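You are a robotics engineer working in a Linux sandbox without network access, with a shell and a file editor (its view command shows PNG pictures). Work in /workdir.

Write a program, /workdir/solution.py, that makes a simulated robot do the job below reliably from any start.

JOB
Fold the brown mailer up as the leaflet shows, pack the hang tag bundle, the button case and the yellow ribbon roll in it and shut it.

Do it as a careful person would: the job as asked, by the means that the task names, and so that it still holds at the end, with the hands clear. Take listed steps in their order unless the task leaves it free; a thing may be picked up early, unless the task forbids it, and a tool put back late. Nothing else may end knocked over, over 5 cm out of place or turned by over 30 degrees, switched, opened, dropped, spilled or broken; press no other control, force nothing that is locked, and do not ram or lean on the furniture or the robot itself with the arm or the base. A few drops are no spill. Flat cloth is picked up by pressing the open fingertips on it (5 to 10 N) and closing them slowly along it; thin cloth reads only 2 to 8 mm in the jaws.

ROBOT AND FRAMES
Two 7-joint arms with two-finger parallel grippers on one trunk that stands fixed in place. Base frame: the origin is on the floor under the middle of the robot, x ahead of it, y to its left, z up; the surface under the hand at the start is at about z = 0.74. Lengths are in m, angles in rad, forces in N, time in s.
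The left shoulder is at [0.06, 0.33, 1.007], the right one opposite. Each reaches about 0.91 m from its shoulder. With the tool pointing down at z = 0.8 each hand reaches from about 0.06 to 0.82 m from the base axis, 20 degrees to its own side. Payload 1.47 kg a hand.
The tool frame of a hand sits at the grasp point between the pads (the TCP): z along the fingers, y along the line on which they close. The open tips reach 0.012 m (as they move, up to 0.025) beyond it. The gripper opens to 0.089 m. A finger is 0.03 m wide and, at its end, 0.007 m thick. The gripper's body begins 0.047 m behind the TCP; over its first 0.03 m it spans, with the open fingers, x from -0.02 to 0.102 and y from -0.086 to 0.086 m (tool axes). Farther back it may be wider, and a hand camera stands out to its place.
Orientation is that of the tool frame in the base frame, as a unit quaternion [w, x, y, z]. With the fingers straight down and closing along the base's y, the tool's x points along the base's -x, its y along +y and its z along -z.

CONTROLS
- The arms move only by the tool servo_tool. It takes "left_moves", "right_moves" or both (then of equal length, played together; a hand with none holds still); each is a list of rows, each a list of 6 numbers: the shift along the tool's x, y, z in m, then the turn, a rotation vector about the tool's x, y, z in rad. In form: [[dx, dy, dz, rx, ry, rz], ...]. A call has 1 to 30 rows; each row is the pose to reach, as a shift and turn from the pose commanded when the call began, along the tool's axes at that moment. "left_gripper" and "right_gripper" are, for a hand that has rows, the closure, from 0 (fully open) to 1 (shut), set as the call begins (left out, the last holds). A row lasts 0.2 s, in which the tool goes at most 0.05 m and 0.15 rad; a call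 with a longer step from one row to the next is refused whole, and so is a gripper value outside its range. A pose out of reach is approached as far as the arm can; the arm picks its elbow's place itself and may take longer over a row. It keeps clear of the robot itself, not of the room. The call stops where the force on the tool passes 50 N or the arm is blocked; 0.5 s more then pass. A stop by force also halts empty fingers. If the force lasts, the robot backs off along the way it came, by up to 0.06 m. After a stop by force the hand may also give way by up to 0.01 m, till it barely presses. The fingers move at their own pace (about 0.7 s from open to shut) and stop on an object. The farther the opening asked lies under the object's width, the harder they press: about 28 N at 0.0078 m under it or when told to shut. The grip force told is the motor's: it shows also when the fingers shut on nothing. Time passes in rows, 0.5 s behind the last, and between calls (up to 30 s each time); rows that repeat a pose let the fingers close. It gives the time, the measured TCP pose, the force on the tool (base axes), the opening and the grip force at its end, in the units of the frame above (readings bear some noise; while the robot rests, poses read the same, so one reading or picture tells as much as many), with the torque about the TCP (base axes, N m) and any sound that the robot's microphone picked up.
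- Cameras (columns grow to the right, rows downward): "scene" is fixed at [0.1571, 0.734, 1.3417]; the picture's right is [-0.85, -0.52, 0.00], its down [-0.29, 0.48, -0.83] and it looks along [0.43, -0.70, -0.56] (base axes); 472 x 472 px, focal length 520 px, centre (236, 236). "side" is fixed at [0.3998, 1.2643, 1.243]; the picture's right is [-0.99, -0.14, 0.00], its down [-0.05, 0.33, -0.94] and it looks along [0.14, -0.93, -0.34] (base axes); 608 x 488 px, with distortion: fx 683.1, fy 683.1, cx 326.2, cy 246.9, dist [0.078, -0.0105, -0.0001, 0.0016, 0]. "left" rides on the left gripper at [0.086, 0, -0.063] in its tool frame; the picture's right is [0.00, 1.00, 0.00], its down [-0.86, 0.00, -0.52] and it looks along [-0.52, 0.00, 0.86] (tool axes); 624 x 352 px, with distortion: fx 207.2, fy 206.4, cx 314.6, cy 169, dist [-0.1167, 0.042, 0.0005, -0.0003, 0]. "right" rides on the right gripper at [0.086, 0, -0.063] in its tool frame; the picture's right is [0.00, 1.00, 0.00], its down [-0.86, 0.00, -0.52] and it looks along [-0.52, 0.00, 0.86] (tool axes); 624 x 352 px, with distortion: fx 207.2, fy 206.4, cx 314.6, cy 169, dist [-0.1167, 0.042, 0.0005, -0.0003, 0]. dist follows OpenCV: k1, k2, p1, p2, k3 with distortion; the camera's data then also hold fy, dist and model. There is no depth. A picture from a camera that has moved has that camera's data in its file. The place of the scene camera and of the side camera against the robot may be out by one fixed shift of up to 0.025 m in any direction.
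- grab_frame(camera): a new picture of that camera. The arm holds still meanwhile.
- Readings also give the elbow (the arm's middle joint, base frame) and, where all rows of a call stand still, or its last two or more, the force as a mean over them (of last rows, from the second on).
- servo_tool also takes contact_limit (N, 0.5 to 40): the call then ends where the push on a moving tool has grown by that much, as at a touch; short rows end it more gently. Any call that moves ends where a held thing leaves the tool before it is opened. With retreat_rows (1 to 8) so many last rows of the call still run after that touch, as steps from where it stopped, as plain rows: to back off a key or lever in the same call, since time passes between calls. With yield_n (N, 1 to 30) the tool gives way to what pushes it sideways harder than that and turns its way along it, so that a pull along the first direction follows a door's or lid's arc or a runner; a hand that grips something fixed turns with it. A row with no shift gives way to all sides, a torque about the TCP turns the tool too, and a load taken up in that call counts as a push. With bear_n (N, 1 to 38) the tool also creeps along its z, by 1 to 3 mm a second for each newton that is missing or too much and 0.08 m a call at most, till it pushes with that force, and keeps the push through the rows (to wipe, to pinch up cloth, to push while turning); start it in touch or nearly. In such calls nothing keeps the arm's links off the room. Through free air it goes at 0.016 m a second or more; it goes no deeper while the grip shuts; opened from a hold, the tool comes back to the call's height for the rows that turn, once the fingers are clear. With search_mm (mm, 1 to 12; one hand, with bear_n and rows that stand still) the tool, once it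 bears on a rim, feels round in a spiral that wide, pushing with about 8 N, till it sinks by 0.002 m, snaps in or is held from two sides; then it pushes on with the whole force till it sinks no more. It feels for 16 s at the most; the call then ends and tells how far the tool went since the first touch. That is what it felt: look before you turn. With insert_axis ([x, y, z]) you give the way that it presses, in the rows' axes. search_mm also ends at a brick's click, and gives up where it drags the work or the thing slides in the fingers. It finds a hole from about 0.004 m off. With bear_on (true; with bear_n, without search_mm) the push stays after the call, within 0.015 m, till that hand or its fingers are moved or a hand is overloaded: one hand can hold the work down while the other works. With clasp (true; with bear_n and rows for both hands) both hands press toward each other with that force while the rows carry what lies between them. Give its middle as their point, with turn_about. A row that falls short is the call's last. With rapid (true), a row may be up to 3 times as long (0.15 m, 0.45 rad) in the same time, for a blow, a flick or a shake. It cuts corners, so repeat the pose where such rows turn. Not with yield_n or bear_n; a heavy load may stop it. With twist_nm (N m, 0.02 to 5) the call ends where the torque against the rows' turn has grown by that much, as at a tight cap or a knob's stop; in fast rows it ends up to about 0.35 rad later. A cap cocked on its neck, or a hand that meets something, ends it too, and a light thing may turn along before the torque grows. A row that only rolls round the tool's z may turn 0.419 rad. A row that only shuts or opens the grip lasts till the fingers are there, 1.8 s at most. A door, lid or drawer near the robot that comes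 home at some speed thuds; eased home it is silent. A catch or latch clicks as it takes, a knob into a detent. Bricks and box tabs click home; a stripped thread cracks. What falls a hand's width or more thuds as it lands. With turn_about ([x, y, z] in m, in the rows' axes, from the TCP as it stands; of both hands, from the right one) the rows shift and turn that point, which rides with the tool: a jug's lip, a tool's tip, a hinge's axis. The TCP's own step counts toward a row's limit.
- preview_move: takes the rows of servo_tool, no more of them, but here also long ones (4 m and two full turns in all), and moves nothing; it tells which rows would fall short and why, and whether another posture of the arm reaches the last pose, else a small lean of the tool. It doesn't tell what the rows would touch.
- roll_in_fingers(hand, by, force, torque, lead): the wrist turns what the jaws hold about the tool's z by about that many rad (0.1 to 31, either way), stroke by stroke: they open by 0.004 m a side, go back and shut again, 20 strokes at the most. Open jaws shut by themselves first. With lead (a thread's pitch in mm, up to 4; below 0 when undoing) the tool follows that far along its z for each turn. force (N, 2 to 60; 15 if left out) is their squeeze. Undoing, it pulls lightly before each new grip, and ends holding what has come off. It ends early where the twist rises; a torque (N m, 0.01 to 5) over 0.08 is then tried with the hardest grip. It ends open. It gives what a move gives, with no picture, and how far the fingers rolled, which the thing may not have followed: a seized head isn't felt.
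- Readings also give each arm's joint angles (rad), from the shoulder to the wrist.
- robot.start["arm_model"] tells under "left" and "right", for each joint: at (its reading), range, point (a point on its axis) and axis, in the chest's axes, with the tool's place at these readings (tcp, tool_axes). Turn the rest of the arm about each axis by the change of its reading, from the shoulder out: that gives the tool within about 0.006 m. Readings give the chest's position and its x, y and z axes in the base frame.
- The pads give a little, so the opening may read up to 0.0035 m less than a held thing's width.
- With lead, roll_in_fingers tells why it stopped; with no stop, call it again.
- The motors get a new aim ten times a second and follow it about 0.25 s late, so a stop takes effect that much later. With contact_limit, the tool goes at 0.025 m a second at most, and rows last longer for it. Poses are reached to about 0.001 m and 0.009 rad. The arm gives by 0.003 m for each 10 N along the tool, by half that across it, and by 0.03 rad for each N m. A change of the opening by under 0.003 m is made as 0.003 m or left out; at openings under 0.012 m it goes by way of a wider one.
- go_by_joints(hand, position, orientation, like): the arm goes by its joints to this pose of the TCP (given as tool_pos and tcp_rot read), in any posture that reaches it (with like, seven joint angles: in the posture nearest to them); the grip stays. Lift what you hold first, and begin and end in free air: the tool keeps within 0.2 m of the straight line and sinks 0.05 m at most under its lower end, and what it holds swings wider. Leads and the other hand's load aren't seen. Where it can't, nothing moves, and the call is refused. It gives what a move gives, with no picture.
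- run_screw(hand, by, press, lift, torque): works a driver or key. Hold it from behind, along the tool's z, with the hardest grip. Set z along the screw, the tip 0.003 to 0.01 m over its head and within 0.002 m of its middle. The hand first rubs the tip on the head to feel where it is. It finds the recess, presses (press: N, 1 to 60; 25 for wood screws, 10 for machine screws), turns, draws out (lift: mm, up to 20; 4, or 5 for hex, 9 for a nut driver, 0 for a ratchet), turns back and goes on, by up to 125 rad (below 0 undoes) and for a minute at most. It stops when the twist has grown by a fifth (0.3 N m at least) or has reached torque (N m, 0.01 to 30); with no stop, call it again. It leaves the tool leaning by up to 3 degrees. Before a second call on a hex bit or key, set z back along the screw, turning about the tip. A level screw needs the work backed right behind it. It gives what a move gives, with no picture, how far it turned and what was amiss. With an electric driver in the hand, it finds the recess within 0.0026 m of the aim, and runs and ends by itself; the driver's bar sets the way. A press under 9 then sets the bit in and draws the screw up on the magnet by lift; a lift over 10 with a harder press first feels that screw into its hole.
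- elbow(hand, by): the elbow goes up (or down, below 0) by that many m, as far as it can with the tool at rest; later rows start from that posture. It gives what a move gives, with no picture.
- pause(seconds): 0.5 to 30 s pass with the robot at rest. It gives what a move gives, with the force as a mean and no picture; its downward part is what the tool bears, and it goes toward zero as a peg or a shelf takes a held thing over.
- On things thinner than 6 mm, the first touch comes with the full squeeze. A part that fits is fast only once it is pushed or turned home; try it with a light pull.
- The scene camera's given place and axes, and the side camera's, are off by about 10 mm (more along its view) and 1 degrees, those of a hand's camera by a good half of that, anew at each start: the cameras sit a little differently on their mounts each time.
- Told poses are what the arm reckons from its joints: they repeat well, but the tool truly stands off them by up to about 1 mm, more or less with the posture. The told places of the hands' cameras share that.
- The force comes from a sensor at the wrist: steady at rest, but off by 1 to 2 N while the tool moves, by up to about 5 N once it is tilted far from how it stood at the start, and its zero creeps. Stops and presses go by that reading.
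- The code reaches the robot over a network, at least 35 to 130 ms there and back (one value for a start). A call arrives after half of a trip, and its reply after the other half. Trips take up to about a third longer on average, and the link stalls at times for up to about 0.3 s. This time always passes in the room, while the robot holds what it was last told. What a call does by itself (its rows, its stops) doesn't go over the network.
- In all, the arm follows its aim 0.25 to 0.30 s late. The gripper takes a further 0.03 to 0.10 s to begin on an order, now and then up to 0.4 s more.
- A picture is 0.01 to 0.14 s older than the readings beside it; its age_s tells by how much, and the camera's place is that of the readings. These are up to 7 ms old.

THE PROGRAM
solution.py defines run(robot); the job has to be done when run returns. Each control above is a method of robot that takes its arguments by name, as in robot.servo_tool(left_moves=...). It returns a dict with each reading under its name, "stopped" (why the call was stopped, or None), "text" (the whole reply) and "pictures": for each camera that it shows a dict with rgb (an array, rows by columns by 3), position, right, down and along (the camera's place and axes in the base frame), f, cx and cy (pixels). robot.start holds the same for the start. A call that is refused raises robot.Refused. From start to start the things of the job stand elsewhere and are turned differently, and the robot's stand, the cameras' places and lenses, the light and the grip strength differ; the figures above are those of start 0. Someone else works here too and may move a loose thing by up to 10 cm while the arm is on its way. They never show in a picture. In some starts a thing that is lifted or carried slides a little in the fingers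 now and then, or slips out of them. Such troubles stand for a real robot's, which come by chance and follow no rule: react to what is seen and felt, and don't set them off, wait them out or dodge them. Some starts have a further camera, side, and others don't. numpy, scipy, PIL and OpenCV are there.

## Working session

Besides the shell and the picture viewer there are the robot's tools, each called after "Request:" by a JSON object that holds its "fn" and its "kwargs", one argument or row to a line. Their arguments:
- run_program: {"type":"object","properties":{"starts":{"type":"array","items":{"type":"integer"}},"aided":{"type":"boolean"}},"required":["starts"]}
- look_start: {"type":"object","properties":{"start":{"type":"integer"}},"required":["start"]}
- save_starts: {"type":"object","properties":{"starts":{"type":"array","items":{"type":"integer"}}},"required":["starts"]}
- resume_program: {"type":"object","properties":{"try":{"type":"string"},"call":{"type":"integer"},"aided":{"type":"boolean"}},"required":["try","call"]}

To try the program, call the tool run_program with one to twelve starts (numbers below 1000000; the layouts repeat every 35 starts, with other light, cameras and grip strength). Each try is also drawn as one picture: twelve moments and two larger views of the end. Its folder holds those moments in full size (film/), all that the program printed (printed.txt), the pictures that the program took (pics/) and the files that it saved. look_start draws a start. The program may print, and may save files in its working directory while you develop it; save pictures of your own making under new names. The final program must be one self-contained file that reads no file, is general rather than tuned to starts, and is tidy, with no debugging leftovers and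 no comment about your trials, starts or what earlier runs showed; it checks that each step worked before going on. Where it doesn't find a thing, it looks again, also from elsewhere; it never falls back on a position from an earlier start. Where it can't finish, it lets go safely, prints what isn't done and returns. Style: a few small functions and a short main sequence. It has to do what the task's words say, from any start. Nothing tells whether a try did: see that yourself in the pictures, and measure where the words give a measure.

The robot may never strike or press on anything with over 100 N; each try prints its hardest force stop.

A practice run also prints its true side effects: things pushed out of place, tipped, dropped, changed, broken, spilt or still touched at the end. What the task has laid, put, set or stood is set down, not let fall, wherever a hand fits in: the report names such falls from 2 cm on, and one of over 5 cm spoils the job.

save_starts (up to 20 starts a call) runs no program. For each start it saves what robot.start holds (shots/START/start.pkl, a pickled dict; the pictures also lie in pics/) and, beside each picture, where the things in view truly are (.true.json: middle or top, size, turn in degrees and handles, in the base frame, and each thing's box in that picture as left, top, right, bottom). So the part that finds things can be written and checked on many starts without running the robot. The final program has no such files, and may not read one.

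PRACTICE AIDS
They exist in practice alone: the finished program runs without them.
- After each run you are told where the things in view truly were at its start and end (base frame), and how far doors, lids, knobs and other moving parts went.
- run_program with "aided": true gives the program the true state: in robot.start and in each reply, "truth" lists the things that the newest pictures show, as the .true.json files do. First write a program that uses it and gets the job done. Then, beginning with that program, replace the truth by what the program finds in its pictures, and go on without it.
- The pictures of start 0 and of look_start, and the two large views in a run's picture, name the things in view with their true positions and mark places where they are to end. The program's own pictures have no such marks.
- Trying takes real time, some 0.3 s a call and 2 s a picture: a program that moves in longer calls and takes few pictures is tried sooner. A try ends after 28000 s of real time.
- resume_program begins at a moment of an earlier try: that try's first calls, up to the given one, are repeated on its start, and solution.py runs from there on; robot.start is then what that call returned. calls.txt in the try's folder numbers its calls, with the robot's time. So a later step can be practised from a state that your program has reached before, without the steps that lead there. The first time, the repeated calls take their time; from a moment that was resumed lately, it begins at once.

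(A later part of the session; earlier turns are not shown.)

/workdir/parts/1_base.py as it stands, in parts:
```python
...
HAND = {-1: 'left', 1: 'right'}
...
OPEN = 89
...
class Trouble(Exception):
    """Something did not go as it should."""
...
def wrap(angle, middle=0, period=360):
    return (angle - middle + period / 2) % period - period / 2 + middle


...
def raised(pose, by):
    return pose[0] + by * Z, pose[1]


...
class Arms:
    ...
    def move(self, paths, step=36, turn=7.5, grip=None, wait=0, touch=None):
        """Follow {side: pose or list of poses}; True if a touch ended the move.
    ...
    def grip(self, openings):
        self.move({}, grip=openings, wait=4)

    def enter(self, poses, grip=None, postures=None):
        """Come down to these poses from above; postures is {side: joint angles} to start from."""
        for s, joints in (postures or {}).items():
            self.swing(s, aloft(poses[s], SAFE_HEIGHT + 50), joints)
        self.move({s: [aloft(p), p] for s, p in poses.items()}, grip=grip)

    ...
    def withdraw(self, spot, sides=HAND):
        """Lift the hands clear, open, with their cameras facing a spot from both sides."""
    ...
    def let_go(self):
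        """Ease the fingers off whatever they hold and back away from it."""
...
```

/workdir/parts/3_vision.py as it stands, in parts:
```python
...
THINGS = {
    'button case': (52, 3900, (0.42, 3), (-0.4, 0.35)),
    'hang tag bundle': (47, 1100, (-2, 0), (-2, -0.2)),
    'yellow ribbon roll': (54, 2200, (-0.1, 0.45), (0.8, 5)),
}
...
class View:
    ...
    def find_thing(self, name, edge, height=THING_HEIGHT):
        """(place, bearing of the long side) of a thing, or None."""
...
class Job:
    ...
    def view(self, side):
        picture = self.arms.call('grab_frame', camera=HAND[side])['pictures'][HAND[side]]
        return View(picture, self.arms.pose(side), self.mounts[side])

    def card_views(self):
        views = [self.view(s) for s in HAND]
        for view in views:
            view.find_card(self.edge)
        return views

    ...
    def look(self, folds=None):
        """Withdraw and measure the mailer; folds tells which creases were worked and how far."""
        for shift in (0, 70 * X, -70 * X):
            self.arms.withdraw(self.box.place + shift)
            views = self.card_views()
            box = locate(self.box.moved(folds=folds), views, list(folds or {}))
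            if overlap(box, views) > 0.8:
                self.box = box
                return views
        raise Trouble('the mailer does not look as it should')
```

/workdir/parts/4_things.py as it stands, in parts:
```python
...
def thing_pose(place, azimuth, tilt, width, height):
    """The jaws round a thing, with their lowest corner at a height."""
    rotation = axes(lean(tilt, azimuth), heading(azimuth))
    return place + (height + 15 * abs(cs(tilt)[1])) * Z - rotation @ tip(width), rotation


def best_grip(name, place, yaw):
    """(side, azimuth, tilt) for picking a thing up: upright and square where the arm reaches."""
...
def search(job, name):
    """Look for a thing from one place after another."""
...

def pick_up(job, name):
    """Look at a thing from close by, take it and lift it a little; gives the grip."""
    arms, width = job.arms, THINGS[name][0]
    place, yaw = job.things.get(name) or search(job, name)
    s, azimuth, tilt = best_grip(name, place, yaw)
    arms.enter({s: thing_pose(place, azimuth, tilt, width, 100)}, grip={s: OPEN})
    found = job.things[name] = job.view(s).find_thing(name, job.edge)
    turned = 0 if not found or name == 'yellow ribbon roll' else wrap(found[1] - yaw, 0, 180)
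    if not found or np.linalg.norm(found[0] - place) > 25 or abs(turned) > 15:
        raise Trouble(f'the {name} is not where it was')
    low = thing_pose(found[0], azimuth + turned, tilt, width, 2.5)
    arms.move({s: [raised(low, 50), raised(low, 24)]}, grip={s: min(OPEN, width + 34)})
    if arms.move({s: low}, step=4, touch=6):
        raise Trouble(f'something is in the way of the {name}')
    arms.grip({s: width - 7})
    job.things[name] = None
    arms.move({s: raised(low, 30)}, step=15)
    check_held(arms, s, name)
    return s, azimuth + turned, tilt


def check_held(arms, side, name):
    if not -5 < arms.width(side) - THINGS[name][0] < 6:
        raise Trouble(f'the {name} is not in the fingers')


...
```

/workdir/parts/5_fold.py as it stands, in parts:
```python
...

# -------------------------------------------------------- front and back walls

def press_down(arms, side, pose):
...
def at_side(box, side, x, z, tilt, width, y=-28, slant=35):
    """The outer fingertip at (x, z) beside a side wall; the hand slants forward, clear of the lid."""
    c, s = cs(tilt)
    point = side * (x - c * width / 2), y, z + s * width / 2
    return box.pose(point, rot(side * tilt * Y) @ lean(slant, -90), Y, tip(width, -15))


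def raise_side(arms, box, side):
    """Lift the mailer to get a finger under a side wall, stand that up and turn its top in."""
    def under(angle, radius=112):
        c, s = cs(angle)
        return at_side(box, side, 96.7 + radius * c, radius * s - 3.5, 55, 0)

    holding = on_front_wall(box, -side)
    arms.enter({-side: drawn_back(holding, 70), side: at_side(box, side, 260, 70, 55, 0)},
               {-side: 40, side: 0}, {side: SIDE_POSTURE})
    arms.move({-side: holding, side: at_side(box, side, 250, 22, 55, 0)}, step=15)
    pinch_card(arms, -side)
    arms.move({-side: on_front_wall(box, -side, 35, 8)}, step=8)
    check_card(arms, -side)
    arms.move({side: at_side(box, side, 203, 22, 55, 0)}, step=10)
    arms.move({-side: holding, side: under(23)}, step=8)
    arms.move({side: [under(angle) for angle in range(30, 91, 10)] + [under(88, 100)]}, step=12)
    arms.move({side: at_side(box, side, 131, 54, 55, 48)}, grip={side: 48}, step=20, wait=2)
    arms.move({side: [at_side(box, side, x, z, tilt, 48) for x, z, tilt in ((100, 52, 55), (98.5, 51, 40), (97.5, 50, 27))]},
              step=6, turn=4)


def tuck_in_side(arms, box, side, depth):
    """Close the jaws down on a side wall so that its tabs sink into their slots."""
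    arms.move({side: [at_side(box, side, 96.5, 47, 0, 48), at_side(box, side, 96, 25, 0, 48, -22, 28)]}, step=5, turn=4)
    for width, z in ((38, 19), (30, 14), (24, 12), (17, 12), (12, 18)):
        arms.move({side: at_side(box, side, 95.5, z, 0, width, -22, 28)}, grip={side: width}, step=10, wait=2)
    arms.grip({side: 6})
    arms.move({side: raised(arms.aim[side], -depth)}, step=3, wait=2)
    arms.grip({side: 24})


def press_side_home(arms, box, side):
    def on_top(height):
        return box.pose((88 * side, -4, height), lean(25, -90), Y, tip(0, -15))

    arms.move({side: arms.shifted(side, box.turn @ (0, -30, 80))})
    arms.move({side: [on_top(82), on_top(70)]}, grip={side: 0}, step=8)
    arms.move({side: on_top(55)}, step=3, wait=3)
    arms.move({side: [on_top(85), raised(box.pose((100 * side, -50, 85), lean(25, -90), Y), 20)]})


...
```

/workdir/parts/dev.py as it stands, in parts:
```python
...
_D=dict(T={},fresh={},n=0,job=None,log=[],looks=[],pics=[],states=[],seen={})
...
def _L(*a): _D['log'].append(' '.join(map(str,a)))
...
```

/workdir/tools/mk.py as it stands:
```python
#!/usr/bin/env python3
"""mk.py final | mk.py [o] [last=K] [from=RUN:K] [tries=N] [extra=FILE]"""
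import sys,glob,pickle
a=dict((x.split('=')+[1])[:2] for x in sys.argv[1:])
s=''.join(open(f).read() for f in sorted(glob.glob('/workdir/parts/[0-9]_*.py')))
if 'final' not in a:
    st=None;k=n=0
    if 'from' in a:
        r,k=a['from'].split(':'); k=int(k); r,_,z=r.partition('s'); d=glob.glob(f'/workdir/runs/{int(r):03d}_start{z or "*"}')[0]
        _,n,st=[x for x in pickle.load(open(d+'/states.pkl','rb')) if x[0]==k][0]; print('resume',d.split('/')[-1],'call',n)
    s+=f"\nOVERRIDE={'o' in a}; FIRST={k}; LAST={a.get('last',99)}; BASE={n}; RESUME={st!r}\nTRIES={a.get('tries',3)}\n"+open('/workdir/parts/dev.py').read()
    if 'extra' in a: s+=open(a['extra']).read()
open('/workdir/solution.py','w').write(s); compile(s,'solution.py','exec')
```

```bash
cd /workdir; python3 - <<'E'
p='parts/4_things.py'; s=open(p).read()
a=s.index('def pick_up'); b=s.index('def check_held')
s=s[:a]+'''def spot_again(job, side, name, place, yaw, distance):
    """Look at a thing under the hand, which should still be near this place."""
    found = job.things[name] = job.view(side).find_thing(name, job.edge)
    turned = 0 if not found or name == 'yellow ribbon roll' else wrap(found[1] - yaw, 0, 180)
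    if not found or np.linalg.norm(found[0] - place) > distance or abs(turned) > 15:
        raise Trouble(f'the {name} is not where it was')
    return found[0], turned


def pick_up(job, name):
    """Look at a thing from close by, take it and lift it a little; gives the grip."""
    arms, width = job.arms, THINGS[name][0]
    place, yaw = job.things.get(name) or search(job, name)
    s, azimuth, tilt = best_grip(name, place, yaw)
    arms.enter({s: thing_pose(place, azimuth, tilt, width, 100)}, grip={s: OPEN})
    place, turned = spot_again(job, s, name, place, yaw, 25)
    low = thing_pose(place, azimuth + turned, tilt, width, 2.5)
    arms.move({s: [raised(low, 50), raised(low, 28)]})
    spot_again(job, s, name, place, yaw + turned, 12)
    job.things[name] = None
    if arms.move({s: low}, step=4, touch=6):
        raise Trouble(f'something is in the way of the {name}')
    arms.grip({s: width - 7})
    arms.move({s: raised(low, 30)}, step=15)
    check_held(arms, s, name)
    return s, azimuth + turned, tilt


'''+s[b:]
open(p,'w').write(s)
p='parts/3_vision.py'; s=open(p).read()
s=s.replace('''            self.arms.withdraw(self.box.place + shift)
            views = self.card_views()
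''','''            try:
                self.arms.withdraw(self.box.place + shift)
                views = self.card_views()
            except Trouble:
                self.arms.let_go()
                continue
''')
open(p,'w').write(s)
p='parts/5_fold.py'; s=open(p).read()
s=s.replace('''    arms.move({side: [on_top(82), on_top(70)]}, grip={side: 0}, step=8)
''','''    arms.move({side: [on_top(82), on_top(70)]}, grip={side: 0}, step=8)
    check_free(arms, side)
''')
s=s.replace('''# -------------------------------------------------------- front and back walls
''','''def check_free(arms, side):
    if np.linalg.norm(arms.reading[HAND[side] + '_wrist_force'][:2]) > 9:
        raise Trouble('the card is caught on something')


# -------------------------------------------------------- front and back walls
''')
s=s.replace('''    arms.move({side: at_side(box, side, 131, 54, 55, 48)}''','''    check_free(arms, side)
    arms.move({side: at_side(box, side, 131, 54, 55, 48)}''')
s=s.replace('''              step=6, turn=4)


def tuck_in_side''','''              step=6, turn=4)
    check_free(arms, side)


def tuck_in_side''')
s=s.replace('''    for width, z in ((38, 19)''','''    check_free(arms, side)
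    for width, z in ((38, 19)''')
open(p,'w').write(s)
E
grep -n "check_free" parts/5_fold.py; grep -hE "raise_side:96[35]|tuck_in_side:971|press_side_home:984" runs/052_*/log.txt | sed -E 's/ m\[.*//' | head -50
```

```text
95:def check_free(arms, side):
255:    check_free(arms, side)
259:    check_free(arms, side)
265:    check_free(arms, side)
279:    check_free(arms, side)
#219 raise_side:963 l[-52 -58  34]F[-0.7 -0.2 -0.4]w3 r[107 -16 101]F[1.7 0.  1.4]w0
#221 raise_side:965 l[-52 -59  33]F[-2.7 -0.9 -1.4]w3 r[ 81 -15  71]F[2.8 0.1 5.1]w48
#227 tuck_in_side:971 l[-48  48 200]F[0.4 0.3 0.1]w0 r[71 -9 32]F[-0.9 -1.   2.5]w48
#238 press_side_home:984 l[-200  127  188]F[ 0.2 -0.4 -0.3]w0 r[88  9 76]F[ 0.6 -1.   0.6]w0
#255 raise_side:963 l[-112  -14  101]F[-8.9 -0.3  0.8]w0 r[ 57 -56  37]F[10.   0.5  5.4]w3
#257 raise_side:965 l[-95 -12  72]F[-32.4  -3.4  10.6]w44 r[ 69 -50  38]F[26.5  1.3 10.5]w4
#258 tuck_in_side:971 l[-88  -8  34]F[-29.   -6.8  11.3]w43 r[ 73 -49  30]F[26.7  7.5 -5. ]w7
#268 press_side_home:984 l[-88   6  78]F[ -2.8 -10.6   5. ]w0 r[ 54 -50  38]F[-0. 11.  3.]w8
#272 tuck_in_side:971 l[-70 -11  36]F[ 0.  -5.2  6.9]w52 r[ 52 -55  34]F[-0.1  4.6 -4. ]w3
#284 press_side_home:984 l[-88  10  77]F[-0.2  0.1  1.3]w30 r[ 46 -56  36]F[ 0.1 -0.1 -0.5]w3
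#288 tuck_in_side:971 l[-74  -8  33]F[-2.5 -2.   2.5]w48 r[ 48 -54  37]F[3.4 0.9 1.1]w3
#299 press_side_home:984 l[-88   9  76]F[ 0.1 -0.3  0.5]w0 r[ 46 -57  35]F[-0.2 -0.5 -1.1]w3
#225 raise_side:963 l[-52 -59  33]F[-1.3 -0.3 -0.3]w3 r[108 -16 102]F[ 1.6  0.2 -0.1]w0
#227 raise_side:965 l[-52 -59  33]F[-2.9 -1.3  0.4]w3 r[ 80 -15  71]F[3.  0.1 3.4]w48
#233 tuck_in_side:971 l[-48  48 199]F[-1.1 -0.4  0. ]w0 r[72 -9 32]F[ 0.  -0.2  2. ]w47
#244 press_side_home:984 l[-200  127  188]F[-0.6 -0.4  0.2]w0 r[88 10 77]F[ 0.6 -0.5  0.1]w0
#248 tuck_in_side:971 l[-200  127  188]F[-0.4 -0.5  0. ]w0 r[72 -8 32]F[ 0.5 -0.5 -0.2]w47
#258 press_side_home:984 l[-200  127  188]F[-0.5 -0.3 -0.2]w0 r[88 10 77]F[ 0.7 -0.2 -0.2]w0
#277 raise_side:963 l[-110  -15  103]F[-5.2  3.   0.6]w0 r[ 57 -58  36]F[ 7.6 -1.   4.9]w3
#279 raise_side:965 l[-89 -12  73]F[-19.1   0.1   6.7]w45 r[ 64 -52  37]F[18.5  1.7  6.5]w4
#280 tuck_in_side:971 l[-83  -8  36]F[-21.3  -4.4  10.8]w43 r[ 69 -52  29]F[21.2  6.7 -5.5]w7
#290 press_side_home:984 l[-89   9  81]F[-3.6 -5.2  7.5]w0 r[ 55 -53  35]F[ 2.6  6.9 -0.4]w10
#294 tuck_in_side:971 l[-66 -16  44]F[ -3.2 -18.8  23.8]w56 r[ 57 -48  32]F[  1.7  16.9 -11.3]w6
#304 press_side_home:984 l[-89  10  78]F[0.1 2.2 0.7]w0 r[ 53 -59  34]F[ 1.2 -0.5 -1. ]w3
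#308 tuck_in_side:971 l[-73  -9  42]F[-6.5 -4.8 18.7]w53 r[ 54 -58  33]F[ 4.1  1.1 -3.2]w3
#320 press_side_home:984 l[-88  10  75]F[ 0.4  2.  -0.6]w0 r[ 53 -58  33]F[ 1.  -0.4 -0.8]w3
#202 raise_side:963 l[-52 -59  34]F[-0.9 -0.2  0.1]w3 r[108 -16 102]F[-0.1  0.4  0.4]w0
#204 raise_side:965 l[-53 -59  33]F[-2.7 -0.4 -1.5]w3 r[ 81 -14  71]F[1.6 0.6 4.8]w48
#210 tuck_in_side:971 l[-48  47 200]F[0.5 0.2 0.1]w0 r[71 -9 32]F[-1.4 -0.6  1.9]w48
#221 press_side_home:984 l[-200  127  188]F[ 0.3 -0.1  0.2]w0 r[88 10 77]F[-0.2 -0.1  0.1]w0
#225 tuck_in_side:971 l[-200  127  188]F[ 0.6 -0.1  0. ]w0 r[72 -9 32]F[-0.4  0.1  0.1]w48
#235 press_side_home:984 l[-200  127  188]F[ 0.4 -0.1  0. ]w0 r[88 10 77]F[-0.5 -0.2  0.5]w0
#252 raise_side:963 l[-116  -12  103]F[-7.2  3.2  0.4]w0 r[ 63 -55  36]F[7.4 0.5 1.7]w3
#254 raise_side:965 l[-96  -8  77]F[-29.   -1.9  13.5]w45 r[ 67 -50  39]F[21.8  0.5 11. ]w4
#255 tuck_in_side:971 l[-89  -7  34]F[-24.6  -4.3   5.9]w44 r[ 73 -51  29]F[23.9  4.  -3.5]w4
#265 press_side_home:984 l[-89  10  78]F[-0.5 -0.2  3.4]w0 r[ 52 -59  33]F[ 0.4  0.2 -2.9]w3
#269 tuck_in_side:971 l[-63 -12  36]F[ 9.6 -2.5  3.9]w53 r[ 45 -60  34]F[-9.5  2.5 -3.7]w3
#280 press_side_home:984 l[-88  10  77]F[-0.1  0.4  0.4]w0 r[ 51 -60  33]F[ 0.3 -0.8 -1.3]w3
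#284 tuck_in_side:971 l[-79  -4  43]F[-8.8  5.5 13.1]w67 r[ 57 -58  32]F[ 9.2 -1.6 -1.8]w3
#295 press_side_home:984 l[-88  10  76]F[-0.1 -0.1  0.4]w0 r[ 51 -60  34]F[ 0.1 -0.7 -1.4]w3
#205 raise_side:963 l[-52 -59  34]F[-1.  -0.5 -0.3]w3 r[107 -16 101]F[ 1.8  0.3 -0.1]w0
#207 raise_side:965 l[-53 -59  34]F[-2.8 -0.3 -1.7]w3 r[ 80 -15  71]F[3.6 1.6 3.4]w48
#213 tuck_in_side:971 l[-49  48 200]F[-0.1 -0.2 -0.1]w0 r[72 -9 32]F[ 0.1 -0.8  1.1]w48
#224 press_side_home:984 l[-199  127  189]F[-0.1  0.3 -0.5]w0 r[88  9 76]F[ 0.8 -1.1 -1. ]w0
#242 raise_side:963 l[-112  -14  102]F[-10.9   0.7   0.6]w0 r[ 57 -57  38]F[10.6 -0.4  9.1]w3
#244 raise_side:965 l[-87 -13  71]F[-16.7  -0.3   2.3]w48 r[ 65 -53  37]F[19.3  2.2  9.4]w3
#245 tuck_in_side:971 l[-86  -8  40]F[-29.1  -9.2  20.4]w44 r[ 70 -52  30]F[25.   5.9 -5.1]w4
#255 press_side_home:984 l[-88  10  78]F[-1.1  0.1  2.2]w0 r[ 52 -60  33]F[ 0.1  1.1 -1.8]w3
#259 tuck_in_side:971 l[-71  -9  34]F[ 1.1 -0.7  1.4]w48 r[ 51 -59  33]F[-2.3  1.8 -1.8]w3
#269 press_side_home:984 l[-74  -1  75]F[ 14.6 -16.4  -0.5]w11 r[ 44 -48  42]F[-15.9  17.6   4. ]w5
```

```bash
cd /workdir; cat >> parts/dev.py <<'E'
_spot=spot_again
def spot_again(job,side,name,place,yaw,distance):
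    try: return _spot(job,side,name,place,yaw,distance)
    finally:
        f=job.things[name]; x=_D['T'].get(name)
        _L(f"   spot {name[:6]} moved {f and (f[0]-place)[:2]} turn {f and round(wrap(f[1]-yaw,0,180))}"+(f" err {(f[0]-1e3*np.array(x['centre']))[:2]}" if f and x else ''))
E
tools/mk.py o tries=1
```

```text
(no output)
```

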